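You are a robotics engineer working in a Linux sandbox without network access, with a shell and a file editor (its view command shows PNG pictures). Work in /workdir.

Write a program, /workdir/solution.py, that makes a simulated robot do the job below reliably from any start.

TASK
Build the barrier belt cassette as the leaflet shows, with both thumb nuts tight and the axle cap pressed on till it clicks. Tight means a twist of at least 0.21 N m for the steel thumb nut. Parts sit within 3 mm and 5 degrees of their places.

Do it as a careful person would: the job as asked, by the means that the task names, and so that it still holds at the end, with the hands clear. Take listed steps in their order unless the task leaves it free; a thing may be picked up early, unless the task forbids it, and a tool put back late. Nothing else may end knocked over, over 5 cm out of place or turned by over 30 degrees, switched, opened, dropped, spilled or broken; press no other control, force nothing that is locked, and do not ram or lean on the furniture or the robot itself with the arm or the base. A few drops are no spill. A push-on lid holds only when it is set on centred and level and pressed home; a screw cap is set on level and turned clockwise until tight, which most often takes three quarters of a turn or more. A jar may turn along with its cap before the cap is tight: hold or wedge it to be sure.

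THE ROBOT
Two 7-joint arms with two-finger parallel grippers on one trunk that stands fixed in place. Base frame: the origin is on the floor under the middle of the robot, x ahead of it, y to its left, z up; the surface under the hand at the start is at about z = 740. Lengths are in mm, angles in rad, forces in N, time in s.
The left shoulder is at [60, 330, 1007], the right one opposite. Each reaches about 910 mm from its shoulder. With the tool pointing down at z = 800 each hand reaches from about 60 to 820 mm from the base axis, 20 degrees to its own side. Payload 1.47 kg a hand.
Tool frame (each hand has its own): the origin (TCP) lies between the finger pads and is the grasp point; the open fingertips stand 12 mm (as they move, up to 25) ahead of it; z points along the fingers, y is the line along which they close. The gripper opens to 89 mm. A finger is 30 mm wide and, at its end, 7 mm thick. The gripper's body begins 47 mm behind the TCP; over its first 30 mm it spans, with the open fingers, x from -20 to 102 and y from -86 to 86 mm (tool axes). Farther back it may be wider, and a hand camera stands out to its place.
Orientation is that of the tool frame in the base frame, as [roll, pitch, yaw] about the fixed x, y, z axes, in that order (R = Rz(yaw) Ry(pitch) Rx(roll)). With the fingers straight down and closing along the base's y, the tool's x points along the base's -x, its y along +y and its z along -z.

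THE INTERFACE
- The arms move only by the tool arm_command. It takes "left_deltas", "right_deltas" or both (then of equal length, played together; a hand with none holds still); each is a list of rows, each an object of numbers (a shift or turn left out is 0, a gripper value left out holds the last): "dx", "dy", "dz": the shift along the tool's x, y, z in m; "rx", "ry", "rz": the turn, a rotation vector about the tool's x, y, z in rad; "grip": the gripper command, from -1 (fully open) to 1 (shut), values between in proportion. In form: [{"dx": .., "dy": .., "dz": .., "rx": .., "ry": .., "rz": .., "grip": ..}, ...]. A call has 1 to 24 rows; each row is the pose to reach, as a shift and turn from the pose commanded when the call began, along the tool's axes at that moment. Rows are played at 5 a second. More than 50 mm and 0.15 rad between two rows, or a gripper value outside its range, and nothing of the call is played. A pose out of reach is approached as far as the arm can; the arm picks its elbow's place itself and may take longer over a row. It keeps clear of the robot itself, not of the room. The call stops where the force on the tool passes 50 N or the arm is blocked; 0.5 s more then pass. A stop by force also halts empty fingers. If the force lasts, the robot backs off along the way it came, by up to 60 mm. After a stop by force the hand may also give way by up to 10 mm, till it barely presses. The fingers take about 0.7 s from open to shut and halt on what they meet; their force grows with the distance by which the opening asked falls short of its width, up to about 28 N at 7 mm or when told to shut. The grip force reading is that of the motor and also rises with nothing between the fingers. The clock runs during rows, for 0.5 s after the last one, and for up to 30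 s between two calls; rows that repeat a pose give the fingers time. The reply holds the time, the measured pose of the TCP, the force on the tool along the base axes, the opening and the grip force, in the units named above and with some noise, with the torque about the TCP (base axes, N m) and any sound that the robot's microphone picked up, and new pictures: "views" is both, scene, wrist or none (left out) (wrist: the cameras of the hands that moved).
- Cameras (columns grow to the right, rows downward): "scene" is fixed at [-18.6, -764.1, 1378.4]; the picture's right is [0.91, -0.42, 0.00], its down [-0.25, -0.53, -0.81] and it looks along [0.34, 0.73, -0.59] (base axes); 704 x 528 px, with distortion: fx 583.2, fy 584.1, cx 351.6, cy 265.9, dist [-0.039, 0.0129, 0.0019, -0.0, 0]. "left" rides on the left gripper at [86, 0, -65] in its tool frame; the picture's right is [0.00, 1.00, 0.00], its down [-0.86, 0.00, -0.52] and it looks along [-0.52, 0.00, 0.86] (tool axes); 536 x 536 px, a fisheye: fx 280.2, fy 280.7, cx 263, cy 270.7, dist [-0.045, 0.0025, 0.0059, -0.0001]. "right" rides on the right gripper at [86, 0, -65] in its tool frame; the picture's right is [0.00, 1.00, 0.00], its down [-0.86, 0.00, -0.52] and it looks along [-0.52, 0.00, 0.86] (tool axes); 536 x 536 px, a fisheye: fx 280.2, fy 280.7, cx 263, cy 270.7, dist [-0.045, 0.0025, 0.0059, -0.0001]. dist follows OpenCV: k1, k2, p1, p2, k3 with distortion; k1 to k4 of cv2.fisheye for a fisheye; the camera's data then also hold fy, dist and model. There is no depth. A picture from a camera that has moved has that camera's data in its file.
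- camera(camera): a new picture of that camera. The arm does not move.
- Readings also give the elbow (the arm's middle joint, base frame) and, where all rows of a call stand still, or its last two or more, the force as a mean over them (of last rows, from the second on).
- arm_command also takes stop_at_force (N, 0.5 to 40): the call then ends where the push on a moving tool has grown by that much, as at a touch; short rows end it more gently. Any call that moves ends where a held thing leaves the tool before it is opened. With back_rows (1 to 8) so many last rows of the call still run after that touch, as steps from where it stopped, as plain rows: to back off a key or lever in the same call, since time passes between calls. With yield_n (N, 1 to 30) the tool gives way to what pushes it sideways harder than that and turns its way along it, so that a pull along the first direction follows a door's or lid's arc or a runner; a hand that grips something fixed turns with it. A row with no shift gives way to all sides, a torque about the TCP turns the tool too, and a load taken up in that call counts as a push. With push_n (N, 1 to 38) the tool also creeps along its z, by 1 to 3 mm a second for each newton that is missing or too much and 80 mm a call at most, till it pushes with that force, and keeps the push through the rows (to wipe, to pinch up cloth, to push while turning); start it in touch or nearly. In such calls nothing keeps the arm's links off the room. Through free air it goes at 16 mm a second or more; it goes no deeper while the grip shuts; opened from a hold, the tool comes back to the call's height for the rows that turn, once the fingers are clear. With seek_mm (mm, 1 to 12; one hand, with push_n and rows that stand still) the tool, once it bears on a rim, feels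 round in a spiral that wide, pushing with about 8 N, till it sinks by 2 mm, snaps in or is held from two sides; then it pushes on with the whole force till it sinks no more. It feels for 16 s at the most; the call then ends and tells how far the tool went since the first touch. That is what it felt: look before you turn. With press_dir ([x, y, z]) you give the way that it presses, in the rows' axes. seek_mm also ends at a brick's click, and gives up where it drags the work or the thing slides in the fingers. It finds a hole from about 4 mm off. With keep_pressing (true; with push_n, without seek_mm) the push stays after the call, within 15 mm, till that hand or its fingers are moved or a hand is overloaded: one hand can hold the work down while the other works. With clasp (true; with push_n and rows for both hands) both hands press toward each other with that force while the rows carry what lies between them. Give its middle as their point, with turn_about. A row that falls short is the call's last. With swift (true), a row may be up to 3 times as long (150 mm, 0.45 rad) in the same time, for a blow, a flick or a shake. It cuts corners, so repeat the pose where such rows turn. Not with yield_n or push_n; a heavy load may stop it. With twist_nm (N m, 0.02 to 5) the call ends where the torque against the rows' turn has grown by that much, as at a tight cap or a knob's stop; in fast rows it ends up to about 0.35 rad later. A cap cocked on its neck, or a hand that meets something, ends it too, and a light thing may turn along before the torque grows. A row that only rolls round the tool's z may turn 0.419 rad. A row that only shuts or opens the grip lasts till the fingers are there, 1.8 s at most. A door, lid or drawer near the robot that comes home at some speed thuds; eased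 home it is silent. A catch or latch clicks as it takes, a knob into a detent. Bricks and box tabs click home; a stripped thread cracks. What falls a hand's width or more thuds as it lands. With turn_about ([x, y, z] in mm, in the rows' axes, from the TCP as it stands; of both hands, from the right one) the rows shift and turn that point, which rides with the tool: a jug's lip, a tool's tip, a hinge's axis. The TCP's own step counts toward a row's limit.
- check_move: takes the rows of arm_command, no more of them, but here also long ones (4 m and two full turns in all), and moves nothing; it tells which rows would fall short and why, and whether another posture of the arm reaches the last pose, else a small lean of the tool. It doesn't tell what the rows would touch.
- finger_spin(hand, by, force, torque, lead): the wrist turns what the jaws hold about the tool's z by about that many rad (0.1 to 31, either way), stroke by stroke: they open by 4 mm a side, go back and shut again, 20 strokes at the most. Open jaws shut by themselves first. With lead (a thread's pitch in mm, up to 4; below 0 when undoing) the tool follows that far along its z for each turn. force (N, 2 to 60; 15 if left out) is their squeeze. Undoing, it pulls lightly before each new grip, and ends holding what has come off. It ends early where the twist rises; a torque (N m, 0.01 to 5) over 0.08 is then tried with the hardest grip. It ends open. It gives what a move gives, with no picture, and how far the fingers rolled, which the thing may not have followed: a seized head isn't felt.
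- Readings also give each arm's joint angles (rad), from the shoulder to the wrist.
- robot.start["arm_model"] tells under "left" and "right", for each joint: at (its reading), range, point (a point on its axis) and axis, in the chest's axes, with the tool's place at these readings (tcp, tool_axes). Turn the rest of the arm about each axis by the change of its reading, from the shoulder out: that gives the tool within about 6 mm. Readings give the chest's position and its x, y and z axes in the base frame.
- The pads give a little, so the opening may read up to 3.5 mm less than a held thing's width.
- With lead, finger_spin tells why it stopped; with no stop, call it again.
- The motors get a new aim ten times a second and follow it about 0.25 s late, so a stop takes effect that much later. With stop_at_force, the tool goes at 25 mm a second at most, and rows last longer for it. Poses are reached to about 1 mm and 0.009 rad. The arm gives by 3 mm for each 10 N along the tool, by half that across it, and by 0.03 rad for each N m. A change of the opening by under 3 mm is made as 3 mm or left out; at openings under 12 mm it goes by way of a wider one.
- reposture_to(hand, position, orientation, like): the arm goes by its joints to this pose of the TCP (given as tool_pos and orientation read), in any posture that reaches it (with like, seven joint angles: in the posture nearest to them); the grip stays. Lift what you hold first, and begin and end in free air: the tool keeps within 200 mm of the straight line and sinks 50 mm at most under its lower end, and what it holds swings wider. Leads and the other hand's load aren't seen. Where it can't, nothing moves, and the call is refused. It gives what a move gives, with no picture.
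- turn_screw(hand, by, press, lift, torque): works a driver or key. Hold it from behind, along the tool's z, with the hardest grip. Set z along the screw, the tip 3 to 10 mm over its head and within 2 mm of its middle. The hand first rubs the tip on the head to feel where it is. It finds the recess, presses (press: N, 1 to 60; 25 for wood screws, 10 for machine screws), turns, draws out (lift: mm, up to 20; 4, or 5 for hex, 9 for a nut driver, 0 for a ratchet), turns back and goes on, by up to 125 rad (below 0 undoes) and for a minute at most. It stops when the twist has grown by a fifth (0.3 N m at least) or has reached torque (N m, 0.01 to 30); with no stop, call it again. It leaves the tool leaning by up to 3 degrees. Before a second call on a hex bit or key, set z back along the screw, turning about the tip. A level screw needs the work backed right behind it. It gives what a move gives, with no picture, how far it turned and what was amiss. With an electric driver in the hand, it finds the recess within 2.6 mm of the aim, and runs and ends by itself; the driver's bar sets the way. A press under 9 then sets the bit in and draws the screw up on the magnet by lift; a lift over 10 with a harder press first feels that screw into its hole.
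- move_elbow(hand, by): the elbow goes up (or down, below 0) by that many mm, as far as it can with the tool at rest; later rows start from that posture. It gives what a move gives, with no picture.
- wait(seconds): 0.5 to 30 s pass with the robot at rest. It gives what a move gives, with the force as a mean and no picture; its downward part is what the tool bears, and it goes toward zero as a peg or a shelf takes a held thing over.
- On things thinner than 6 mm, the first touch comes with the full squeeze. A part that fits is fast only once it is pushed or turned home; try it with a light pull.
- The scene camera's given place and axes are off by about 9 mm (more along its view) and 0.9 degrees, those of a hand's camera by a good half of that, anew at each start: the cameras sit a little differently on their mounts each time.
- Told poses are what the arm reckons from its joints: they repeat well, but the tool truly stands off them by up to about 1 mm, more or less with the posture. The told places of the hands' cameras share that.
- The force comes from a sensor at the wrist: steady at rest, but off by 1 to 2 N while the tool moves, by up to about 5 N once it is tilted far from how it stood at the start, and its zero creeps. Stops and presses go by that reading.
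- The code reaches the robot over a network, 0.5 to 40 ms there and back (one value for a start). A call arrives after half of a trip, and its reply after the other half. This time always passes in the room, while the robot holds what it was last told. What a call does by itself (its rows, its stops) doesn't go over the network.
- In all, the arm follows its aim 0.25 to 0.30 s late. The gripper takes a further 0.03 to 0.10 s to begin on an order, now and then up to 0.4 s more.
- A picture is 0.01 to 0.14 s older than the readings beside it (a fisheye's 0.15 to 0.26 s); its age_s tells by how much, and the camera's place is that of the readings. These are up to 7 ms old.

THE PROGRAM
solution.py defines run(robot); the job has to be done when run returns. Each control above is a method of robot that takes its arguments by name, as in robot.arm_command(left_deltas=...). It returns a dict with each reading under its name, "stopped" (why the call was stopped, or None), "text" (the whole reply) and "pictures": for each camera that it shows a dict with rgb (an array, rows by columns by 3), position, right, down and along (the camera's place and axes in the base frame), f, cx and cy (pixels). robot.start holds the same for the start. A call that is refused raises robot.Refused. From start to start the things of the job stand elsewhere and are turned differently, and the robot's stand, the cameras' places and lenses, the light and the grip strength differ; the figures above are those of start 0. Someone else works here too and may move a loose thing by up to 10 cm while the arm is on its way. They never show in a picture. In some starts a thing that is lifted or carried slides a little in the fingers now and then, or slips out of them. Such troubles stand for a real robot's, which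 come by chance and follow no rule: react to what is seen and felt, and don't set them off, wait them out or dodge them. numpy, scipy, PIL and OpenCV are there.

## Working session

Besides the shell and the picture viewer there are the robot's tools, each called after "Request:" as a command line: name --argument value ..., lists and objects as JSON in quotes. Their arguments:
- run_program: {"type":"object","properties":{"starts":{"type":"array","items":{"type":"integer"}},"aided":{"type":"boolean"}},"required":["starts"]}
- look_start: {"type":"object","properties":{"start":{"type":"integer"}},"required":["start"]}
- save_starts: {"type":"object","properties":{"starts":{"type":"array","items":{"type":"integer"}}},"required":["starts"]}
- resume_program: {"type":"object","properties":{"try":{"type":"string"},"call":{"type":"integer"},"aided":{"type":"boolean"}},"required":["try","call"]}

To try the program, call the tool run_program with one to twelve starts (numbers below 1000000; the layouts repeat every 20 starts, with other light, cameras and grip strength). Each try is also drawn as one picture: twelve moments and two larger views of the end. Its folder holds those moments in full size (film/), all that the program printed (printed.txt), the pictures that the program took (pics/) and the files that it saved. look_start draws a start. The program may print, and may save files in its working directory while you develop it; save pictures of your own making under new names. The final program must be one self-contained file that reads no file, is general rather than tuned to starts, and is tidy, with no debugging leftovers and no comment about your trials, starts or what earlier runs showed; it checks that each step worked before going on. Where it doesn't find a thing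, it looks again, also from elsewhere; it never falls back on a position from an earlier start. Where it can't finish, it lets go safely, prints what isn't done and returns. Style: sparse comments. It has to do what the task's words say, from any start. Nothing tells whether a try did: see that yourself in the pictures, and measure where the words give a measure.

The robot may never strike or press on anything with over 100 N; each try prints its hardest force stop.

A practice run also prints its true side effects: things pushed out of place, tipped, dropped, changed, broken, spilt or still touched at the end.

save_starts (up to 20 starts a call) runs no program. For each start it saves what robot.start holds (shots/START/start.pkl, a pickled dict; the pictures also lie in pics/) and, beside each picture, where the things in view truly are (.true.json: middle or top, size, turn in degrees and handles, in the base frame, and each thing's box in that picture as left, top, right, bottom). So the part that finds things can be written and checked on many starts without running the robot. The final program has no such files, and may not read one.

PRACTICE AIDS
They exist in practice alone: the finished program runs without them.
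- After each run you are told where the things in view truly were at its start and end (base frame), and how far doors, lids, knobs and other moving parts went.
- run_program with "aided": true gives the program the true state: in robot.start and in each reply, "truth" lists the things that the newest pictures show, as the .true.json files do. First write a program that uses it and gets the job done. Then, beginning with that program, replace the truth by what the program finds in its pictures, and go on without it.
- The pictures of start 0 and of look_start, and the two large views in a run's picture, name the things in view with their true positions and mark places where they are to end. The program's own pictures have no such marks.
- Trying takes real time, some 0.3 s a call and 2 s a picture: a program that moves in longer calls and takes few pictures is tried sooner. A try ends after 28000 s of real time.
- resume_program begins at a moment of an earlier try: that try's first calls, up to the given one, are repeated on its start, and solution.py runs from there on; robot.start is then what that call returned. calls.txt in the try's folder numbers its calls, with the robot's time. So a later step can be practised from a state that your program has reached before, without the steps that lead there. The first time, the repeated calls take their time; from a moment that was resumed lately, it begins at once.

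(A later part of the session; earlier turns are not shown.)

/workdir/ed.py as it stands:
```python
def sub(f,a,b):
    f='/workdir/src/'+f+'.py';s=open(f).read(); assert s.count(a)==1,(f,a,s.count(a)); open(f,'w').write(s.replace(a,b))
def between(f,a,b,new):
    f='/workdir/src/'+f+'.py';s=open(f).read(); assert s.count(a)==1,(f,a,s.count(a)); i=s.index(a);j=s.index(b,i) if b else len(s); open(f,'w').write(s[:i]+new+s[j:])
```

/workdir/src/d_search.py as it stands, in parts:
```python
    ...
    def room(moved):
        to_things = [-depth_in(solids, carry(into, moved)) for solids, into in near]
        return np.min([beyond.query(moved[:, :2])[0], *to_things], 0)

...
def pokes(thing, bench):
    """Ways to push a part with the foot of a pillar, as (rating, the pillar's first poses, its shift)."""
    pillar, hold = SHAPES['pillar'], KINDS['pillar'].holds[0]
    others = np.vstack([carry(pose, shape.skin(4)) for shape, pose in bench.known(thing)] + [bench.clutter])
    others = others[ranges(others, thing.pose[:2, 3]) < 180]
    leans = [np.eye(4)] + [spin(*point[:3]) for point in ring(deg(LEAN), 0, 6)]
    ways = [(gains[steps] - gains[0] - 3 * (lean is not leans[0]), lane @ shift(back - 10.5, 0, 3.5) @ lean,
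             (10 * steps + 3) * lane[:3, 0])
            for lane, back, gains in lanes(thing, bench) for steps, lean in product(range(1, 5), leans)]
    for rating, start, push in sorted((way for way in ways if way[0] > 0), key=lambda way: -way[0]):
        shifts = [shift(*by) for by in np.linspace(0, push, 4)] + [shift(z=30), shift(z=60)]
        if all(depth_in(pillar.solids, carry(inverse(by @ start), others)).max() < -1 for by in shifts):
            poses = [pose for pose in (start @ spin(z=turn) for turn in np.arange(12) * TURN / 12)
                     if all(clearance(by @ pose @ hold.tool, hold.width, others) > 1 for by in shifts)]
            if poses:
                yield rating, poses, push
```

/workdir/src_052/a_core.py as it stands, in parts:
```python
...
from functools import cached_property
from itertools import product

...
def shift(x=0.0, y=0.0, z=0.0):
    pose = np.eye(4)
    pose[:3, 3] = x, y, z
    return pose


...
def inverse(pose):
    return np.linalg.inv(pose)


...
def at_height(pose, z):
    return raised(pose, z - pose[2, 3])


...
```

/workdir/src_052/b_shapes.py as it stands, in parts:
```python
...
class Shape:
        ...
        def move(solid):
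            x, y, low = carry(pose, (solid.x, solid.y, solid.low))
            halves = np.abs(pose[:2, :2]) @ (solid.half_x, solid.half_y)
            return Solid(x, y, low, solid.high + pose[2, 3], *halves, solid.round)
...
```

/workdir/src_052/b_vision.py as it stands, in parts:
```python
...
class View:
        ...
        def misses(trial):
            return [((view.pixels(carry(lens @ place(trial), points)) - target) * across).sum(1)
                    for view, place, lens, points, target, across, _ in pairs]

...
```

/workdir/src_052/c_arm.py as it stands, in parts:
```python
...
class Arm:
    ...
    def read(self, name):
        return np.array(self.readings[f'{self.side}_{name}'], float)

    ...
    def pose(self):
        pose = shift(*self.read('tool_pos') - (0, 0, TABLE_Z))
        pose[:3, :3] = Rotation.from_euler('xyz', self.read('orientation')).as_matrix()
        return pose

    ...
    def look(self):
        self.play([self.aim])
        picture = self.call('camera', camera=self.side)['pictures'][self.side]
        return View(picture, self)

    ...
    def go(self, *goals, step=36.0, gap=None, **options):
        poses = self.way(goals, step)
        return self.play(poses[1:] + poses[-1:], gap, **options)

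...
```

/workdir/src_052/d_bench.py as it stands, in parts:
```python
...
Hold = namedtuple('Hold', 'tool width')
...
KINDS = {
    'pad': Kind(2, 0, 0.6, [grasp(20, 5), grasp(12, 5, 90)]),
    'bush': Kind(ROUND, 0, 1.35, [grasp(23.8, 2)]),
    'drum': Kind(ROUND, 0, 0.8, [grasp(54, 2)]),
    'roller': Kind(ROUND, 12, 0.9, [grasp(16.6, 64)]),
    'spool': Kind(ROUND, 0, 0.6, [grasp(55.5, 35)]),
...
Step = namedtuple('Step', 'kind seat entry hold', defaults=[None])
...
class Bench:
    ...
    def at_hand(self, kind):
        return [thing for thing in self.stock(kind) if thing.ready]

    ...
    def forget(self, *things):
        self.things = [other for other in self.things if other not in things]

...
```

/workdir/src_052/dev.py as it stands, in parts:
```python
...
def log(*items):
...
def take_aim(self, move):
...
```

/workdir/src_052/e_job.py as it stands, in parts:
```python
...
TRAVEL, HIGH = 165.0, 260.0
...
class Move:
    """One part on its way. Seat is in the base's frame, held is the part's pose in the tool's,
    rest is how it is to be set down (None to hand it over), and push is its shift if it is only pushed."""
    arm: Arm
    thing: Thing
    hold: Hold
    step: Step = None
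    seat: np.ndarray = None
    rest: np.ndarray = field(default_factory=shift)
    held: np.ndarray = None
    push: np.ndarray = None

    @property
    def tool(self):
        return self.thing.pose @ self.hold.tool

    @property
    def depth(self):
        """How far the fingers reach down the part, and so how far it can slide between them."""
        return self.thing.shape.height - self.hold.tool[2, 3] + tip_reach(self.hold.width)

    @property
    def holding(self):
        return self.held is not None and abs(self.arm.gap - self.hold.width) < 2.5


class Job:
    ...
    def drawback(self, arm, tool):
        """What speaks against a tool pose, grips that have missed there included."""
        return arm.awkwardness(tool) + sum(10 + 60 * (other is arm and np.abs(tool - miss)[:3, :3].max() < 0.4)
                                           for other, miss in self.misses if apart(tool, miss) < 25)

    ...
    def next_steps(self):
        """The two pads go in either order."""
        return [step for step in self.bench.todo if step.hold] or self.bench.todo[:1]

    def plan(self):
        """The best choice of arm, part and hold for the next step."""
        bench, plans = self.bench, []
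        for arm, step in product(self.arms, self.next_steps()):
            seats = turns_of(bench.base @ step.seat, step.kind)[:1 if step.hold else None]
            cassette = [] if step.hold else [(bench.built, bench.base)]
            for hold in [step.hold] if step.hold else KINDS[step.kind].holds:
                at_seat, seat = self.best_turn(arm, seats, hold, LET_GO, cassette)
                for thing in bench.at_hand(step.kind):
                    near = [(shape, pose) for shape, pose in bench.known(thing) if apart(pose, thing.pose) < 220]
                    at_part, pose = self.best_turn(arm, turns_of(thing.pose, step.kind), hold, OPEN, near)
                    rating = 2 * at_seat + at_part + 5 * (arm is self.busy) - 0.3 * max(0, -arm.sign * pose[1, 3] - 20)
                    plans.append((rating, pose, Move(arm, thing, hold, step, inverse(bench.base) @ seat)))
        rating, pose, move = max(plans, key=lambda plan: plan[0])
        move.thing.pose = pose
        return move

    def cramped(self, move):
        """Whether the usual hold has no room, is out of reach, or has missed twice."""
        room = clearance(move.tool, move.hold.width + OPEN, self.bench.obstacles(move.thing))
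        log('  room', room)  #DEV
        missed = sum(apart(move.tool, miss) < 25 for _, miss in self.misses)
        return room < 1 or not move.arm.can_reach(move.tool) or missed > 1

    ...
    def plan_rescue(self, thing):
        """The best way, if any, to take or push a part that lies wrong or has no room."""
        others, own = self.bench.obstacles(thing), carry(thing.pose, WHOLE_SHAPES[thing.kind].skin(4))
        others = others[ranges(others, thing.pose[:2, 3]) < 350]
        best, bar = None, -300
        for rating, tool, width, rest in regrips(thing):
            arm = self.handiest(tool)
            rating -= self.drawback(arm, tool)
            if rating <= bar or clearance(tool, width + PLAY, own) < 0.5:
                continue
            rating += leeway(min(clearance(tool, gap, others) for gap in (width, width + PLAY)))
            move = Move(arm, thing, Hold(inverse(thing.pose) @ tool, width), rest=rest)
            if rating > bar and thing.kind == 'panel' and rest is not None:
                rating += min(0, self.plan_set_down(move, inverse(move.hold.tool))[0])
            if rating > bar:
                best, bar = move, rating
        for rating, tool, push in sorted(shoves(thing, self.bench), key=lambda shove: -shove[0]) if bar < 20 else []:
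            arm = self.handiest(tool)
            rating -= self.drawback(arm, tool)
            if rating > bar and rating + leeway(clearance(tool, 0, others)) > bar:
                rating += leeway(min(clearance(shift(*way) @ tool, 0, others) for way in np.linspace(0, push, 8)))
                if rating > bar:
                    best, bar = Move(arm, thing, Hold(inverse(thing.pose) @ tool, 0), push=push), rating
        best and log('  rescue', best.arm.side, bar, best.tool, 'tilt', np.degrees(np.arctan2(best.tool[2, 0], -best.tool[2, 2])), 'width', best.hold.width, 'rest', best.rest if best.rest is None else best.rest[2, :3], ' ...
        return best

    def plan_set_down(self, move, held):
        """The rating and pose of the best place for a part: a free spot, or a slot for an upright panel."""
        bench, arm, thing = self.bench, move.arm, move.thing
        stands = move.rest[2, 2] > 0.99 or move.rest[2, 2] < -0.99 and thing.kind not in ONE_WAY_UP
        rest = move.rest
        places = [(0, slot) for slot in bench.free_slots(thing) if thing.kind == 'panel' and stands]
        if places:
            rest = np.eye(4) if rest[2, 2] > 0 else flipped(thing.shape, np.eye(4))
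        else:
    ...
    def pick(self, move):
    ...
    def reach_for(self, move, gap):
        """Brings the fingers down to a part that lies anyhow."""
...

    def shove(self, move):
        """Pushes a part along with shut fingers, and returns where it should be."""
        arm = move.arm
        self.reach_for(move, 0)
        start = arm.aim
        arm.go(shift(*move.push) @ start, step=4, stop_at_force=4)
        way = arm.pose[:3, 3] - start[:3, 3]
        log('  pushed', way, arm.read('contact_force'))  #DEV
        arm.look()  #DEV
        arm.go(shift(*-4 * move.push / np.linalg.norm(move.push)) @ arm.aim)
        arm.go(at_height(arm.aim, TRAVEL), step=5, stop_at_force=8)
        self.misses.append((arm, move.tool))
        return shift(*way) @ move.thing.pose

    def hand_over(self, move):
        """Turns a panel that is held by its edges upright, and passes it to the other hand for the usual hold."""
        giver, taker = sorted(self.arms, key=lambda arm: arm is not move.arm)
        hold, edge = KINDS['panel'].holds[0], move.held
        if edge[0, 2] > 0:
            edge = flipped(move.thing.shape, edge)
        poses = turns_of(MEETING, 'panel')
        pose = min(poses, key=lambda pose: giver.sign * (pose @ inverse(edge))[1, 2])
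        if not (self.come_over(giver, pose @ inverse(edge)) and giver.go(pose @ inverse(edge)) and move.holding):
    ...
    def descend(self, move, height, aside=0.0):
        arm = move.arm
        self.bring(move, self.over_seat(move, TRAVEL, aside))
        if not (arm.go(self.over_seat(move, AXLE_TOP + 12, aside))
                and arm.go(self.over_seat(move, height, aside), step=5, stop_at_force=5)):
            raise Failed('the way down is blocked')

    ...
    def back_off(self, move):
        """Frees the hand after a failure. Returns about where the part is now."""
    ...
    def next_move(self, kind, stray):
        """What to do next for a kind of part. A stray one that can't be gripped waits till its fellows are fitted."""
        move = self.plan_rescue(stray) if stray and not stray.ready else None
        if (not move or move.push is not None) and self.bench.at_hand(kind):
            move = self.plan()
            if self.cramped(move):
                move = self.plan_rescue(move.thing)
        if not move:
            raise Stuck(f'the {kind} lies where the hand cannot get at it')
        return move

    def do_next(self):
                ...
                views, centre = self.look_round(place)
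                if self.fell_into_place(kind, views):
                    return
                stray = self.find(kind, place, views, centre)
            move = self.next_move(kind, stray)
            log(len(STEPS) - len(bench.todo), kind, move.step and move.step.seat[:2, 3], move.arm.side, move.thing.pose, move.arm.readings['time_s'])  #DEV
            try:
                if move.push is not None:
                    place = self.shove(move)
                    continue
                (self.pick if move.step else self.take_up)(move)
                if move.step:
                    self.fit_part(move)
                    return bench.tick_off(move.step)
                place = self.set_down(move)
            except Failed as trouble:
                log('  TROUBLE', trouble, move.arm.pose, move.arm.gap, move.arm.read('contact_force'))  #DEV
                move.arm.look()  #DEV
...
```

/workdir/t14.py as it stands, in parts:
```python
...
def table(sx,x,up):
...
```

```bash
cd /workdir && cat src/d_bench.py; cat mkstate.py build.py final.py
```

```text
# The parts and their places

Hold = namedtuple('Hold', 'tool width')


def grasp(width, tip, turn=0, tilt=0, roll=0, off=0):
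    """The tool's pose on a part, with the fingertips at a height over the part's foot. Angles in degrees."""
    lean = spin(x=deg(roll)) @ spin(y=deg(tilt))
    return Hold(flat(0, 0, deg(turn), tip) @ DOWN @ lean @ shift(-off, 0, -tip_reach(width)), width)


Kind = namedtuple('Kind', 'turns foot merit holds')
ROUND = 24
KINDS = {
    'pad': Kind(2, 0, 0.6, [grasp(20, 5), grasp(12, 5, 90)]),
    'bush': Kind(ROUND, 0, 1.35, [grasp(23.8, 2)]),
    'drum': Kind(ROUND, 0, 0.8, [grasp(54, 2)]),
    'roller': Kind(ROUND, 12, 0.9, [grasp(16.6, 64)]),
    'spool': Kind(ROUND, 0, 0.6, [grasp(55.5, 35)]),
    'pillar': Kind(ROUND, 12, 0.9, [grasp(15.6, 64)]),
    'panel': Kind(2, 12, 0.5, [grasp(4, 71)]),
    'lid': Kind(4, 0, 0.8, [grasp(31.4, 7.5, turn) for turn in (0, 30, 60)]),
    'nut': Kind(ROUND, 0, 1.2, [grasp(29, 3)]),
    'cap': Kind(ROUND, 0, 0.8, [grasp(22, 2)]),
}

Step = namedtuple('Step', 'kind seat entry hold', defaults=[None])
STEPS = [
    # The hand only fits between the rods if it takes a pad across its corners.
    Step('pad', shift(25, 0, PLATE), POCKET_TOP, grasp(23.3, 9.5, 32, 11, 2.4, -1)),
    Step('pad', shift(-25, 0, PLATE), POCKET_TOP, grasp(23.3, 10, 147, 9.45, -2.4, -0.3)),
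    Step('bush', shift(z=PLATE), AXLE_TOP),
    Step('drum', shift(z=26), AXLE_TOP),
    *(Step('roller', shift(*at, PLATE), PIN_TOP) for at in PINS),
    Step('spool', shift(z=39.5), AXLE_TOP),
    Step('bush', shift(z=89.5), AXLE_TOP),
    *(Step('pillar', shift(*at, PLATE), STUD_TOP if at in STUDS else ROD_TOP) for at in CORNERS),
    *(Step('panel', raised(slot, PLATE), SLOT_TOP) for slot in SLOTS),
    Step('lid', shift(z=105.5), AXLE_TOP - 1),
    *(Step('nut', shift(*at, 111.5), STUD_TOP) for at in STUDS),
    Step('cap', shift(z=125.5), AXLE_TOP),
]


@dataclass(eq=False)
class Thing:
    kind: str
    pose: np.ndarray
    merit: float = 0.0

    @property
    def shape(self):
        return SHAPES[self.kind]

    @property
    def cloud(self):
        return carry(self.pose, WHOLE_SHAPES[self.kind].cloud)

    @property
    def ready(self):
        """Whether it stands as the parts do at the start."""
        levels = (0, PLATE) if self.kind in ('roller', 'pillar') else (KINDS[self.kind].foot,)
        return self.pose[2, 2] > 0.999 and any(abs(self.pose[2, 3] - level) < 1 for level in levels)


def sight(view, kind, around, reach, others=(), count=6):
    """The parts of a kind that a view seems to show, the surest first; a merit over 1 is a find."""
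    shape, (turns, _, merit, _) = SHAPES[kind], KINDS[kind]
    yaws = [0] if turns == ROUND else np.arange(0, TURN / turns, deg(15 if kind == 'pad' else 5))
    things = []
    for pose, score in candidates(view, shape, around, reach, yaws, count=count):
        pose, support = refine(view, shape, pose, others, (3, 3, 0.1 if turns < ROUND else 1e-4, 0.3), (2.5, 1.5))
        score *= support * colour_match(view, shape, pose, others) / merit
        things.append(Thing(kind, at_height(pose, around[2, 3]), score))
    return sorted(things, key=lambda thing: -thing.merit)


def overlap(a, b):
    """Whether two sightings claim the same room."""
    return any(ranges(one.cloud, other.pose[:2, 3]).min() < 14 for one, other in ((a, b), (b, a)))


CELLS = np.stack(np.meshgrid(np.arange(100.0, 900, 10), np.arange(-800.0, 700, 10), indexing='ij'), -1)


def cells_of(points):
    index = np.round((points[..., :2] - CELLS[0, 0]) / 10).astype(int).clip(0, np.subtract(CELLS.shape[:2], 1))
    return index[..., 0], index[..., 1]


def carve(views):
    """Points on whatever stands on or beside the table, which is all room through which no view saw the table,
    and which cells of the table are clear."""
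    grid = np.pad(CELLS, ((0, 0), (0, 0), (0, 1)))[:, :, None] + np.outer(np.arange(0, 260, 20), (0, 0, 1))
    free, teal = np.zeros(grid.shape[:3], bool), np.zeros(grid.shape[:2], bool)
    for view in views:
        ground = np.maximum(view.colours['table'], view.colours['brown']) > 0.5
        ground, pixels = ndimage.binary_opening(ground, iterations=2).astype(np.float32), view.project(grid)
        free |= sample(ground, pixels) > 0.5
        teal |= sample(ground * view.colours['table'], pixels[:, :, 0]) > 0.5
    patches = ndimage.label(ndimage.binary_opening(teal, iterations=3))[0]
    top = cv2.convexHull(cv2.findNonZero(np.uint8(patches == np.bincount(patches[patches > 0]).argmax())))
    clear = free[:, :, 0] & (cv2.fillConvexPoly(np.zeros(teal.shape, np.uint8), top, 1) > 0)
    before_table = (np.cumsum(clear, axis=0) == 0) & clear.any(0)
    solid = (np.cumsum(free, axis=2) == 0) & ~before_table[..., None]
    return grid[solid & ~ndimage.binary_erosion(solid, border_value=1)], clear


def stands_under(things):
    """The peg board and the panel stand, as (shape, pose), from the parts on them."""
    stands = []
    for kinds, board, holder in ((('roller', 'pillar'), block(80, 55, PLATE), post(3.5, 32)),
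                                 (('panel',), block(75, 48, PLATE), block(43, 7, STAND_TOP))):
        poses = [thing.pose for thing in things if thing.kind in kinds]
        if len(poses) > 1:
            places = np.array([pose[:2, 3] for pose in poses])
            x, y = np.linalg.svd(places - places.mean(0))[2][0]
            stands.append((Shape([board], []), flat(*places.mean(0), np.arctan2(y, x))))
            stands += [(Shape([holder], []), at_height(pose, 0)) for pose in poses]
    return stands


class Bench:
    """What is known about the table: the loose parts, the cassette so far, and the rest."""

    def __init__(self):
        self.things, self.stands, self.clutter, self.table = [], [], np.zeros((0, 3)), None
        self.base, self.built, self.todo = None, SHAPES['base'], list(STEPS)

    def register(self, views):
        """Takes in the parts that views show."""
        seen = []
        for view, kind in product(views, KINDS):
            middle = shift(*view.eye[:2, 3] - 50 * view.hand[:2, 0], KINDS[kind].foot)
            seen += [thing for thing in sight(view, kind, middle, 230) if thing.merit > 0.8]
        for thing in sorted(seen, key=lambda thing: -thing.merit):
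            if self.lacks(thing.kind) and apart(thing.pose, self.base) > 65 and not any(
                    overlap(thing, other) for other in self.things):
                self.things.append(thing)
        self.stands = stands_under(self.things)

    def stock(self, kind):
        return [thing for thing in self.things if thing.kind == kind]

    def at_hand(self, kind):
        return [thing for thing in self.stock(kind) if thing.ready]

    def lacks(self, kind):
        return len(self.stock(kind)) < sum(step.kind == kind for step in self.todo)

    def forget(self, *things):
        self.things = [other for other in self.things if other not in things]

    def map_clutter(self, views):
        points, clear = carve(views)
        known = cKDTree(np.vstack([carry(self.base, self.built.cloud)] + [thing.cloud for thing in self.things])[:, :2])
        self.clutter = points[known.query(points[:, :2])[0] > 24]
        self.table = clear | (known.query(CELLS)[0] <= 24)

    def known(self, but=None):
        """All that is known by its shape, as (shape, pose)."""
        loose = [(thing.shape, thing.pose) for thing in self.things if thing is not but]
        return loose + [(self.built, self.base)] + self.stands

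    def obstacles(self, but):
        return np.vstack([carry(pose, shape.cloud) for shape, pose in self.known(but)] + [self.clutter])

    def to_edge(self):
        return 10 * ndimage.distance_transform_edt(np.pad(self.table, 1))[1:-1, 1:-1]

    def hazards(self, thing):
        """How bad each cell is for a part to fall on: it may roll off, or end where no finger gets at it."""
        def near(things, reach):
            points = np.vstack([np.zeros((1, 3))] + [carry(pose, shape.cloud) for shape, pose in things])
            return ramp(cKDTree(points[:, :2]).query(CELLS)[0], reach, 10)
        return (1 + 4 * ramp(self.to_edge(), 130, 0) + 2 * near(self.known(thing), 70) + 2 * near(self.stands, 70)
                + 12 * near([(self.built, self.base)], 30))

    def skyline(self, thing):
        """For each cell, the top of what is on it or next to it; loose parts may have been moved a way."""
        points, tops = np.vstack([self.obstacles(thing), self.clutter + (0, 0, 20)]), np.full(self.table.shape, 10.0)
        np.maximum.at(tops, cells_of(points), points[:, 2])
        for other in self.things:
            if other is not thing and other.pose[2, 3] < 1:
                tops = np.maximum(tops, other.cloud[:, 2].max() * (ranges(CELLS, other.pose[:2, 3]) < 130))
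        return ndimage.maximum_filter(tops, 5)

    def free_spots(self, thing):
        """Places on the table with their room to spare round a part; room toward an edge counts half."""
        spots, to_edge = CELLS[::2, ::2].reshape(-1, 2), self.to_edge()[::2, ::2].ravel()
        radius = np.hypot(*thing.shape.cloud[:, :2].T).max()
        room = np.minimum((to_edge - radius) / 2, cKDTree(self.obstacles(thing)[:, :2]).query(spots)[0] - radius)
        return spots[room > 15], room[room > 15]

    def free_slots(self, thing):
        """The poses that a panel can take in the stand."""
        slots = [raised(pose, PLATE) for shape, pose in self.stands if shape.height == STAND_TOP]
        taken = [other.pose for other in self.things if other is not thing]
        slots = [slot for slot in slots if all(apart(slot, pose) > 20 for pose in taken)]
        return [slot @ spin(z=turn) for slot in slots for turn in (0, np.pi)]

    def around(self, thing):
        """The things near one, as (shape, pose)."""
        return [(shape, pose) for shape, pose in self.known(thing) if shape.rims and apart(pose, thing.pose) < 220]

    def room(self, tool, gaps, others):
        """A rating of the room that the hand has at a pose."""
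        points = np.vstack([np.zeros((0, 3))] + [carry(pose, shape.cloud) for shape, pose in others])
        return (2 * min(12, *(clearance(tool, gap, points) for gap in gaps))
                + min(20, clearance(tool, max(gaps), self.clutter)))

    def follow(self, thing, view):
        """Corrects a part's pose from a view. Returns whether it is still about where it was."""
        others, turns = self.around(thing), KINDS[thing.kind].turns
        near = sight(view, thing.kind, thing.pose, 24, others, 2)[0].pose
        turn = (yaw_of(near) - yaw_of(thing.pose) + np.pi / turns) % (TURN / turns) - np.pi / turns
        starts = thing.pose, shift(*near[:3, 3]) @ spin(z=yaw_of(thing.pose) + turn * (turns < ROUND))
        spread = 3, 3, 0.05 if turns < ROUND else 1e-4, 0.3
        fits = [refine(view, thing.shape, start, others, spread) for start in starts]
        pose, support = max(fits, key=lambda found: found[1])
        colour = colour_match(view, thing.shape, pose, others)
        log('  follow', pose, support, colour)  #DEV
        if support < 0.45 or colour < 0.3:
            return False
        thing.pose = at_height(pose, thing.pose[2, 3])
        return True

    def follow_base(self, view, others=()):
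        """Corrects the base's pose from a view. Returns whether it was seen."""
        pose, support = refine(view, self.built, self.base, others, (3, 3, 0.03, 0.6))
        if support < 0.5:
            log('  base?', pose, support)  #DEV
            yaws = yaw_of(self.base) + deg(np.arange(-44, 45, 4))
            pose = candidates(view, self.built, self.base, 120, yaws, count=1)[0][0]
            pose, support = refine(view, self.built, pose, others, (3, 3, 0.05, 0.6))
        if support < 0.5:
            return False
        bare = Shape(self.built.solids, SHAPES['base'].rims, SHAPES['base'].flanks)
        self.base = refine(view, bare, pose, others, (1, 1, 0.01, 0.3), (1.5, 1.5))[0]
        log('  base', pose, support, self.base)  #DEV
        return True

    def follow_seat(self, view, seat, others):
        """Corrects the base's pose from close by, so that it is right at one seat whatever the camera's tilt."""
        def place(values):
            return self.base @ seat @ nudge(values) @ inverse(seat)
        values, support = fit([Sighting(view, self.built, place, others)], (1.5, 1.5, 1, 0.006, 0.006, 0.01))
        log('  seat', values * (1, 1, 1, 57, 57, 57), support)  #DEV
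        if support[0] > 0.5:
            self.base = place(values * (1, 1, 1, 0, 0, 1))

    def follow_held(self, view, kind, held):
        """A part's pose in the fingers, from a view. It can slide and turn between them, but not leave their middle."""
        pivot = shift(z=tip_reach(view.gap) - 5)

        def moved(values):
            return pivot @ nudge(values) @ inverse(pivot) @ held

        cassette = [(self.built, self.base)]
        sightings = [Sighting(view, HELD_SHAPES[kind], lambda values: view.hand @ moved(values), cassette)]
        twist = {'pad': 0.01, 'lid': 0.03}.get(kind, 0.003)
        sink = {'panel': 2, 'pillar': 0.7, 'roller': 0.7, 'spool': 0.7}.get(kind, 0.1)
        values, support = fit(sightings, (1.2, 0.5, sink, 0.003, 0.005, twist), (5, 4, 2.5, 1.5, 1.5))
        log('  held', values * (1, 1, 1, 57, 57, 57), support)  #DEV
        if support[0] < 0.75 and kind != 'cap':
            slides = np.arange(0, min(30, SHAPES[kind].height / 2), 4)
            twists = np.linspace(-0.3, 0.3, 7) if kind in ('pad', 'lid') else [0]
            if KINDS[kind].turns == ROUND:
                shifts, spread = [0], (1, 0.5, 15, 0.003, 0.005, twist)
            else:
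                shifts = -4, 0, 4
                spread = (3, 0.5, 3, 0.05, 0.1, 0.15) if kind == 'pad' else (3, 0.5, 15, 0.003, 0.02, 5 * twist)
            starts = [(x, 0, z, 0, 0, turn) for x, z, turn in product(shifts, slides, twists)]
            fits = [fit(sightings, spread, start=start) for start in starts]
            slid, share = max(fits, key=lambda found: found[1][0] - min(0.07, abs(found[0][2]) / 100))
            log('  slid', slid * (1, 1, 1, 57, 57, 57), share)  #DEV
            values = slid if share[0] > support[0] + 0.15 else values
        if kind != 'pad':
            return moved(values * (1, 1, 1, 0, 1, kind == 'lid'))
        # Between the rods the hand has no room to make up for a pad's tilt, and little for its turn.
        if np.linalg.norm(values[3:]) > 0.1:
            raise Failed('it has turned in the fingers')
        change = inverse(held) @ moved(values)
        return held @ flat(*change[:2, 3], yaw_of(change), change[2, 3])

    def seated(self, step, view):
        shape = SHAPES[step.kind]
        seat, others = self.base @ step.seat, [(self.built, self.base)]
        pose, support = refine(view, shape, seat, others, (0.6, 0.6, 0.03, 2))
        colour = colour_match(view, Shape([], [], spots=shape.spots[:1]), pose, others)
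        log('  seated', inverse(seat) @ pose, support, colour)  #DEV
        least = {'pad': (0.4, 0.88), 'panel': (0.5, 0.97)}.get(step.kind, (0.4, 0.4))
        return support > least[0] and colour > least[1] and abs(pose[2, 3] - seat[2, 3]) < 4

    def tick_off(self, step):
        self.built += SHAPES[step.kind].moved(step.seat)
        self.todo = [other for other in self.todo if other is not step]
# mkstate.py RUN done call busy(0 right,1 left) [x,y of things to drop ...]
import sys
exec(open('/workdir/lab3.py').read())
run,done,call,busy=sys.argv[1],*map(int,sys.argv[2:5])
V=Lazy(run);V.upto(done);b=V.bench
for a in sys.argv[5:]: b.things=[t for t in b.things if np.hypot(*(t.pose[:2,3]-eval(a)))>15]
arms=[V.arms['right'],V.arms['left']];ms=[]
for a,sign in zip(arms,(-1,1)):
    wall=np.percentile(sign*CELLS[b.table&(CELLS[...,0]<400),1],99);aside=380
    while aside<530 and ranges(b.clutter,(400,(aside+25)*sign)).min()>90: aside+=25
    ms.append((a.mount,aside,wall));print(aside,wall)
s=dict(calls=call,mounts=ms,gains=[a.gain for a in arms],busy=busy,base=b.base,done=done,left=list(range(done,19)),things=[(t.kind,t.pose,t.merit) for t in b.things],clutter=b.clutter.astype(np.int16),table=b.table,stands=[([tuple(x) for x in sh.solids],p) for sh,p in b.stands])
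pickle.dump(s,open(f'runs/{run}/state{done:02d}.pkl','wb'));print([(t.kind,t.pose[:2,3].round()) for t in b.things])
t=[l.split()[1] for l in open(f'runs/{run}/calls.txt') if l.split()[0]==str(call)][0];open(f'runs/{run}/trace.txt','a').write(f'{call} x x t{t}\n')
import sys,base64,zlib,pickle,glob
# build.py UNTIL DROPS [run:done ...]   DROPS: 0 or count@first-last
src=''.join(open(f'src/{n}.py').read() for n in ('a_core','b_shapes','b_vision','c_arm','d_bench','d_search','e_job'))
states={}
for a in sys.argv[3:]:
    run,done=a.split(':');raw=open(f'runs/{run}/state{int(done):02d}.pkl','rb').read();s=pickle.loads(raw)
    t=[l.split()[3] for l in open(f'runs/{run}/trace.txt') if l.startswith(f"{s['calls']} ")] or [l.split()[3] for l in open(f'runs/{run}/trace.txt') if l.startswith(f"{s['calls']-1} ")]
    print(run,'resume at call',s['calls'],t);states[float(t[0][1:])]=base64.b64encode(zlib.compress(raw)).decode()
open('solution.py','w').write(src+open('src/dev.py').read()+f'\nUNTIL={sys.argv[1]}\nDROPS={sys.argv[2]!r}\nSTATES={states!r}\n')
compile(open('solution.py').read(),'s','exec')
import ast,sys,re,collections
src=''.join(open(f'src/{n}.py').read() for n in ('a_core','b_shapes','b_vision','c_arm','d_bench','d_search','e_job'))
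src=''.join(l for l in src.splitlines(True) if not l.rstrip().endswith('#DEV'))
src=src.replace("except Failed as trouble:\n","except Failed:\n")
tree=ast.parse(src);open(sys.argv[1] if len(sys.argv)>1 else 'solution.py','w').write(src)
# unused names
words=collections.Counter(re.findall(r'[A-Za-z_]\w*',src))
for n in ast.walk(tree):
    if isinstance(n,(ast.FunctionDef,ast.ClassDef)) and words[n.name]<2 and n.name not in('run','__add__'): print('unused',n.name)
    if isinstance(n,ast.FunctionDef):
        st={x.id for x in ast.walk(n) if isinstance(x,ast.Name) and isinstance(x.ctx,ast.Store)}|{a.arg for a in n.args.args}
        ld={x.id for x in ast.walk(n) if isinstance(x,ast.Name) and isinstance(x.ctx,ast.Load)}
        if st-ld-{'_','self'}: print('unused in',n.name,st-ld-{'_','self'})
for n in tree.body:
    for x in ast.walk(n) if isinstance(n,(ast.Assign,ast.Import,ast.ImportFrom)) else []:
        name=x.id if isinstance(x,ast.Name) and isinstance(x.ctx,ast.Store) else (x.asname or x.name) if isinstance(x,ast.alias) else None
        if name and words[name]<2: print('unused',name)
L=src.split('\n');print(len(L),'lines; over 120:',sum(len(l)>120 for l in L),'max',max(map(len,L)),'log' in re.findall(r'\blog(?=\()(?<!np\.log)',src))
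```

```bash
cd /workdir && cat > p.py <<'EOF'
from ed import *
sub('e_job', '''    rest is how it is to be set down (None to hand it over), and push is its shift if it is only pushed."""''',
'''    rest is how it is to be set down (None to hand it over), and push is its shift if it is only pushed,
    with the fingers or with a pillar, whose move is stick."""''')
sub('e_job', '''    push: np.ndarray = None

''', '''    push: np.ndarray = None
    stick: 'Move' = None

''')
sub('e_job', '''    def plan(self):
        """The best choice of arm, part and hold for the next step."""
        bench, plans = self.bench, []
        for arm, step in product(self.arms, self.next_steps()):''', '''    def plan(self, steps):
        """The best choice of arm, part and hold for one of some steps."""
        bench, plans = self.bench, []
        for arm, step in product(self.arms, steps):''')
sub('e_job', '''            move = self.plan()
''', '''            move = self.plan(self.next_steps())
''')
sub('e_job', '''        best and log('  rescue',''', '''        if bar < -40 and self.bench.at_hand('pillar'):
            best = self.plan_poke(thing) or best
        best and log('  rescue',''')
sub('e_job', '''    def plan_set_down(self, move, held):''', '''    def plan_poke(self, thing):
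        """A push with the foot of a pillar, if there is one, for a part that lies where the fingers have no room."""
        bench, hold = self.bench, KINDS['pillar'].holds[0]
        for poses, push in islice(pokes(thing, bench), 12):
            stick = self.plan([Step('pillar', inverse(bench.base) @ pose, 0, hold) for pose in poses])
            tool = bench.base @ stick.seat @ hold.tool
            log('  poke?', stick.arm.side, stick.seat, push, self.drawback(stick.arm, tool))  #DEV
            if self.drawback(stick.arm, tool) < 50 and not self.cramped(stick):
                return Move(stick.arm, thing, Hold(inverse(thing.pose) @ tool, 0), push=push, stick=stick)
        return None

    def plan_set_down(self, move, held):''')
between('e_job', '    def shove(self, move):', '    def hand_over(self, move):', '''    def push_on(self, move):
        """Pushes a part along, and returns where it should be."""
        arm, start = move.arm, move.arm.aim
        arm.go(shift(*move.push) @ start, step=2 if move.stick else 4, stop_at_force=3 if move.stick else 4)
        way = arm.pose[:3, 3] - start[:3, 3]
        log('  pushed', way, arm.read('contact_force'))  #DEV
        arm.look()  #DEV
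        arm.go(shift(*-3 * move.push / np.linalg.norm(move.push)) @ arm.aim)
        self.misses.append((arm, move.tool))
        return shift(*way) @ move.thing.pose

    def shove(self, move):
        self.reach_for(move, 0)
        place = self.push_on(move)
        move.arm.go(at_height(move.arm.aim, TRAVEL), step=5, stop_at_force=8)
        return place

    def poke(self, move):
        """Fetches a pillar, pushes a part with it and stands it on the table. Returns where the part should be."""
        stick, place = move.stick, move.thing.pose
        try:
            self.pick(stick)
            self.take_aim(stick)
            self.descend(stick, stick.seat[2, 3])
            stick.arm.look()  #DEV
            place = self.push_on(move)
        except Failed as trouble:
            log('  poke', trouble, move.arm.pose, move.arm.gap)  #DEV
            self.misses.append((move.arm, move.tool))
        carried = stick.holding
        stick.thing.pose = self.back_off(stick)
        if not (carried and stick.thing.ready):
            self.bench.forget(stick.thing)
        return place

''')
sub('e_job', '''                    place = self.shove(move)
''', '''                    place = (self.poke if move.stick else self.shove)(move)
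''')
sub('e_job', '''        if (not move or move.push is not None) and self.bench.at_hand(kind):''', '''        if (not move or move.push is not None and not move.stick) and self.bench.at_hand(kind):''')
sub('d_search', '''as (rating, the pillar's first poses, its shift)."""''', '''the best first, as (the pillar's first poses, its shift)."""''')
sub('d_search', '''    for rating, start, push in sorted(''', '''    for _, start, push in sorted(''')
sub('d_search', '''                yield rating, poses, push''', '''                yield poses, push''')
sub('a_core', 'from itertools import product', 'from itertools import islice, product')
EOF
python3 p.py; cat ed.py; sed -n 1,20p src/a_core.py; grep -n "def shove" -A6 src/e_job.py | head -30; cat src/dev.py; sed -n 60,80p runs/052_start327/calls.txt; cat t85.py
```

```text
def sub(f,a,b):
    f='/workdir/src/'+f+'.py';s=open(f).read(); assert s.count(a)==1,(f,a,s.count(a)); open(f,'w').write(s.replace(a,b))
def between(f,a,b,new):
    f='/workdir/src/'+f+'.py';s=open(f).read(); assert s.count(a)==1,(f,a,s.count(a)); i=s.index(a);j=s.index(b,i) if b else len(s); open(f,'w').write(s[:i]+new+s[j:])
"""Builds the barrier belt cassette in the order of its leaflet.

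Lengths are in mm and heights count from the table top. Poses are 4 x 4 matrices.
"""
from collections import namedtuple
from dataclasses import dataclass, field
from functools import cached_property
from itertools import islice, product

import cv2
import numpy as np
from scipy import ndimage
from scipy.spatial import cKDTree
from scipy.spatial.transform import Rotation

TABLE_Z = 740.0
FULL_GAP = 88.8
TURN = 2 * np.pi
deg = np.radians

351:    def shove(self, move):
352-        self.reach_for(move, 0)
353-        place = self.push_on(move)
354-        move.arm.go(at_height(move.arm.aim, TRAVEL), step=5, stop_at_force=8)
355-        return place
356-
357-    def poke(self, move):


import pickle, base64, zlib, traceback
np.set_printoptions(precision=2, suppress=True, linewidth=200)
CALLS = [0]


def log(*items):
    out = []
    for i in items:
        if isinstance(i, np.ndarray) and i.shape == (4, 4):
            out.append('(%.1f %.1f %.1f @%.1f)' % (*i[:3, 3], np.degrees(yaw_of(i))))
        elif isinstance(i, (float, np.floating)):
            out.append('%.2f' % i)
        else:
            out.append(str(i))
    with open('log.txt', 'a') as f:
        f.write('[%d] ' % CALLS[0] + ' '.join(out) + '\n')


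_call, _view = Arm.call, View.__init__


def call(self, name, **arguments):
    CALLS[0] += 1
    reply = _call(self, name, **arguments)
    import re
    with open('texts.txt', 'a') as f:
        f.write(''.join(re.sub(r'-?[0-9.]+', '#', l)[:200] + '\n' for l in reply['text'].split('\n') if not l.startswith(('left_', 'right_', 'chest', 'time_s', 'head pan')) and name != 'camera'))
    if name == 'camera' and reply.get('truth'):
        with open('truth.txt', 'a') as f:
            f.write(repr((CALLS[0], reply['truth'])) + '\n')
    if name != 'camera':
        text = ' '.join(l for l in reply['text'].split('\n') if not l.startswith(('left_', 'right_', 'chest', 'time_s', 'head pan', 'stops so far')) and 'joints allow' not in l and 'by as much as was asked; the comm' not in l)
        if text.strip(): log('    >', name, text[:300].replace('; the commanded pose is now the measured one', ''))
    for t in reply.get('truth') or []:
        if np.linalg.norm(np.subtract(t['centre'], self.read('tool_pos'))) < 80 and self.pose[2, 3] > 150 and t['foot_top_z'][0] > 860: log('    true', t['name'], t['centre'], t['foot_top_z'], 'yaw', t['yaw'], 'tilt', t['tilt'])
    with open('trace.txt', 'a') as f:
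        f.write('%d %s %s t%.1f %s gap %.1f F %s T %s %s E %s\n' % (CALLS[0], self.side, name, self.readings['time_s'], self.pose[:3, 3], self.gap, self.read('contact_force'), self.read('torque'), self.read('joint angles'), self.read('elbow').round()))
    return reply


def view(self, picture, arm):
    with open('views.txt', 'a') as f:
        f.write(repr((CALLS[0], arm.side, arm.gap, arm.pose.tolist(), arm.mount.tolist())) + '\n')
    _view(self, picture, arm)


Arm.call, View.__init__ = call, view


def dump(job):
    b = job.bench
    state = dict(calls=CALLS[0], mounts=[(a.mount, a.aside, a.wall) for a in job.arms], gains=[a.gain for a in job.arms], busy=job.arms.index(job.busy), base=b.base,
                 done=len(STEPS) - len(b.todo), left=[i for i, t in enumerate(STEPS) if any(t is u for u in b.todo)], things=[(t.kind, t.pose, t.merit) for t in b.things], clutter=b.clutter.astype(np.int16), table=b.table, stands=[([tuple(x) for x in sh.solids], p) for sh, p in b.stands])
    pickle.dump(state, open('state%02d.pkl' % state['done'], 'wb'))


def load(job, text):
    s, b = pickle.loads(zlib.decompress(base64.b64decode(text))), job.bench
    CALLS[0] = s['calls']
    for a, m in zip(job.arms, s['mounts']):
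        a.mount, a.aside, a.wall = (*m, 450)[:3]
    for a, g in zip(job.arms, s.get('gains', (1, 1))):
        a.gain = g
    job.busy, b.base, b.clutter = job.arms[s['busy']], s['base'], s['clutter'].astype(float)
    b.table, b.stands = s['table'], [(Shape([Solid(*x) for x in sh], []), p) for sh, p in s['stands']]
    b.things = [Thing(*t) for t in s['things']]
    b.todo = [STEPS[i] for i in s['left']]
    for i, step in enumerate(STEPS):
        if i not in s['left']:
            b.built += SHAPES[step.kind].moved(step.seat)


_aim, PLANNED = Job.take_aim, {}


def take_aim(self, move):
    done, arm = len(STEPS) - len(self.bench.todo), move.arm
    if done in PLANNED:
        share, poses, aim = PLANNED.pop(done), [], arm.aim

        def fake(rows, gap=None, **options):
            poses.extend(rows)
            arm.aim = rows[-1]
            return True
        arm.play = fake
        self.bring(move, self.lookout(move, self.over_seat(move, TRAVEL)))
        self.bring(move, self.over_seat(move, TRAVEL))
        del arm.play
        arm.aim = aim
        arm.play(poses[:1 + int(max(0, share) * len(poses))])
        log('  DROP', move.thing.kind, arm.pose, inverse(self.bench.base) @ arm.pose)
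        arm.set_gap(move.hold.width + 5)
        arm.set_gap(0)
        raise Failed('dropped')
    _aim(self, move)


Job.take_aim = take_aim


def run(robot):
    job = Job(robot)
    if DROPS != '0':
        count, span, *seed = DROPS.split('@')
        rng = np.random.default_rng(int(seed[0]) if seed else int(np.sum(robot.start['pictures']['scene']['rgb'])))
        PLANNED.update({int(i): rng.uniform(-0.3, 1) for i in rng.choice(eval(span), int(count), replace=False)})
    try:
        if STATES and robot.start['time_s'] > 5:
            load(job, STATES[min(STATES, key=lambda t: abs(t - robot.start['time_s']))])
        else:
            job.survey()
        first = len(STEPS) - len(job.bench.todo)
        while True:
            dump(job)
            done = len(STEPS) - len(job.bench.todo)
            if not job.bench.todo or done >= (UNTIL if UNTIL > 0 else first - UNTIL):
                break
            job.do_next()
        job.clear_away()
    except Exception:
        log(traceback.format_exc()[-700:])
        print('FAILED')
60 92.2 s camera
61 94.2 s arm_command
62 95.4 s arm_command
63 96.8 s arm_command
64 101.6 s arm_command
65 102.3 s arm_command
66 102.4 s camera
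67 103.8 s arm_command
68 105.0 s arm_command
69 107.4 s arm_command
70 108.3 s arm_command
71 109.7 s arm_command
72 115.1 s reposture_to
73 116.1 s arm_command
74 116.8 s arm_command
75 116.9 s camera
76 119.9 s arm_command
77 120.6 s arm_command
78 120.7 s camera
79 123.6 s arm_command
80 124.4 s arm_command
import sys,time
exec(open('/workdir/lab4.py').read())
np.set_printoptions(precision=0,suppress=True,linewidth=200)
R=Run('052_start332');j=R.job();b=j.bench;b.things=[];b.stands=[];b.clutter=np.array([[900.,900,0]]);b.base=flat(450,0,0.3)
kind=sys.argv[1];k=int(sys.argv[2]);R.upto(k);rng=np.random.default_rng(int(sys.argv[3]));shape=WHOLE_SHAPES[kind]
cloud=b.built.skin(4);cloud=cloud[cloud[:,2]>12.5]
poses=[pickle.load(open('t83.pkl','rb'))] if kind=='pad' and sys.argv[3]=='0' else []
while len(poses)<14:
    L=flat(*rng.uniform(-52,52,2),rng.uniform(0,TURN),PLATE)
    if depth_in(b.built.solids[1:]+POCKETS.solids,carry(L,shape.skin(3))).max()<0: poses.append(L)
for L in poses:
    t=Thing(kind,b.base@L);b.things=[t];s=''
    for n in range(5):
        L=inverse(b.base)@t.pose;t0=time.time()
        m=j.plan_rescue(t) if n else None
        r=-9 if not m else clearance(m.tool,m.hold.width+PLAY*(m.push is None),carry(b.base,cloud))
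        s+=f' {L[:2,3]} {r:.1f}'
        if r>0 and m.push is None: s+=' OK';break
        t0=time.time();p=next(pokes(t,b),None);s+=' (%.0fs)'%(time.time()-t0)
        if not p: s+=' STUCK';break
        s+=' lean' if p[1][0][2,2]<.99 else ''
        t.pose=shift(*p[2]*(1-3/np.linalg.norm(p[2])))@t.pose
        if np.abs((inverse(b.base)@t.pose)[:2,3]).max()>59: t.pose=at_height(b.base@shift(y=-12)@inverse(b.base)@t.pose,0)
    print(s,flush=True)
```

```bash
cd /workdir && time python3 mkstate.py 052_start327 0 71 0 '(521,-118)' && python3 build.py 2 0 052_start327:0
```

```text
455 540.0
530 640.0
[('pad', array([545., -41.])), ('spool', array([573., 138.])), ('panel', array([ 500., -297.])), ('drum', array([ 301., -127.])), ('panel', array([ 489., -247.])), ('lid', array([643., 381.])), ('roller', array([303., 227.])), ('cap', array([511.,  13.])), ('roller', array([363., 218.])), ('panel', array([ 510., -346.])), ('pillar', array([378., 328.])), ('nut', array([476., 308.])), ('pillar', array([370., 273.])), ('nut', array([369., 448.])), ('bush', array([561.,  47.])), ('bush', array([457., -60.])), ('pillar', array([318., 335.])), ('pillar', array([311., 281.]))]
052_start327 resume at call 71 ['t109.7']
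real	0m8.226s
user	0m8.101s
sys	0m0.253s
```

Request:
resume_program --try "052_start327" --call 71

```text
start 327: the program ran to its end; ended at 630 s after 245 calls; force stops 0; side effects: none; picture: runs/053_start327/film.png
truly, at the start (base frame, mm): cassette base middle [400.0, 108.0, 809.0], turned 88.0 degrees; nylon bush middle [455.0, -61.0, 747.0], turned 130.0 degrees; nylon bush middle [560.0, 45.0, 747.0], turned -22.0 degrees; spring drum middle [301.0, -126.0, 747.0], turned -105.0 degrees; red belt spool middle [573.0, 137.0, 765.0], turned -130.0 degrees; brake pad middle [521.0, -118.0, 747.0], turned -32.0 degrees; brake pad middle [544.0, -40.0, 747.0], turned 64.0 degrees; corner pillar middle [318.0, 336.0, 799.0], turned -98.0 degrees; corner pillar middle [310.0, 281.0, 799.0], turned -98.0 degrees; corner pillar middle [377.0, 327.0, 799.0], turned -98.0 degrees; corner pillar middle [370.0, 273.0, 799.0], turned -98.0 degrees; belt roller middle [303.0, 227.0, 796.0], turned -98.0 degrees; belt roller middle [362.0, 218.0, 796.0], turned -98.0 degrees; wall panel middle [490.0, -247.0, 798.0], turned 11.0 degrees; wall panel middle [500.0, -296.0, 798.0], turned 11.0 degrees; wall panel middle [510.0, -345.0, 798.0], turned 11.0 degrees
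truly, at the end (base frame, mm): cassette base middle [400.0, 107.0, 809.0], turned 88.0 degrees; nylon bush middle [455.0, -61.0, 747.0], turned 130.0 degrees; nylon bush middle [560.0, 45.0, 747.0], turned -22.0 degrees; spring drum middle [301.0, -126.0, 747.0], turned -105.0 degrees; red belt spool middle [573.0, 137.0, 765.0], turned -130.0 degrees; brake pad middle [399.0, 82.0, 759.0], turned -92.0 degrees; brake pad middle [401.0, 132.0, 759.0], turned 88.0 degrees; corner pillar middle [318.0, 336.0, 799.0], turned -98.0 degrees; corner pillar middle [310.0, 281.0, 799.0], turned -98.0 degrees; corner pillar middle [483.0, 419.0, 787.0], turned -59.0 degrees; corner pillar middle [370.0, 273.0, 799.0], turned -98.0 degrees; belt roller middle [303.0, 227.0, 796.0], turned -98.0 degrees; belt roller middle [362.0, 218.0, 796.0], turned -98.0 degrees; wall panel middle [490.0, -247.0, 798.0], turned 11.0 degrees; wall panel middle [500.0, -296.0, 798.0], turned 11.0 degrees; wall panel middle [510.0, -345.0, 798.0], turned 11.0 degrees
```

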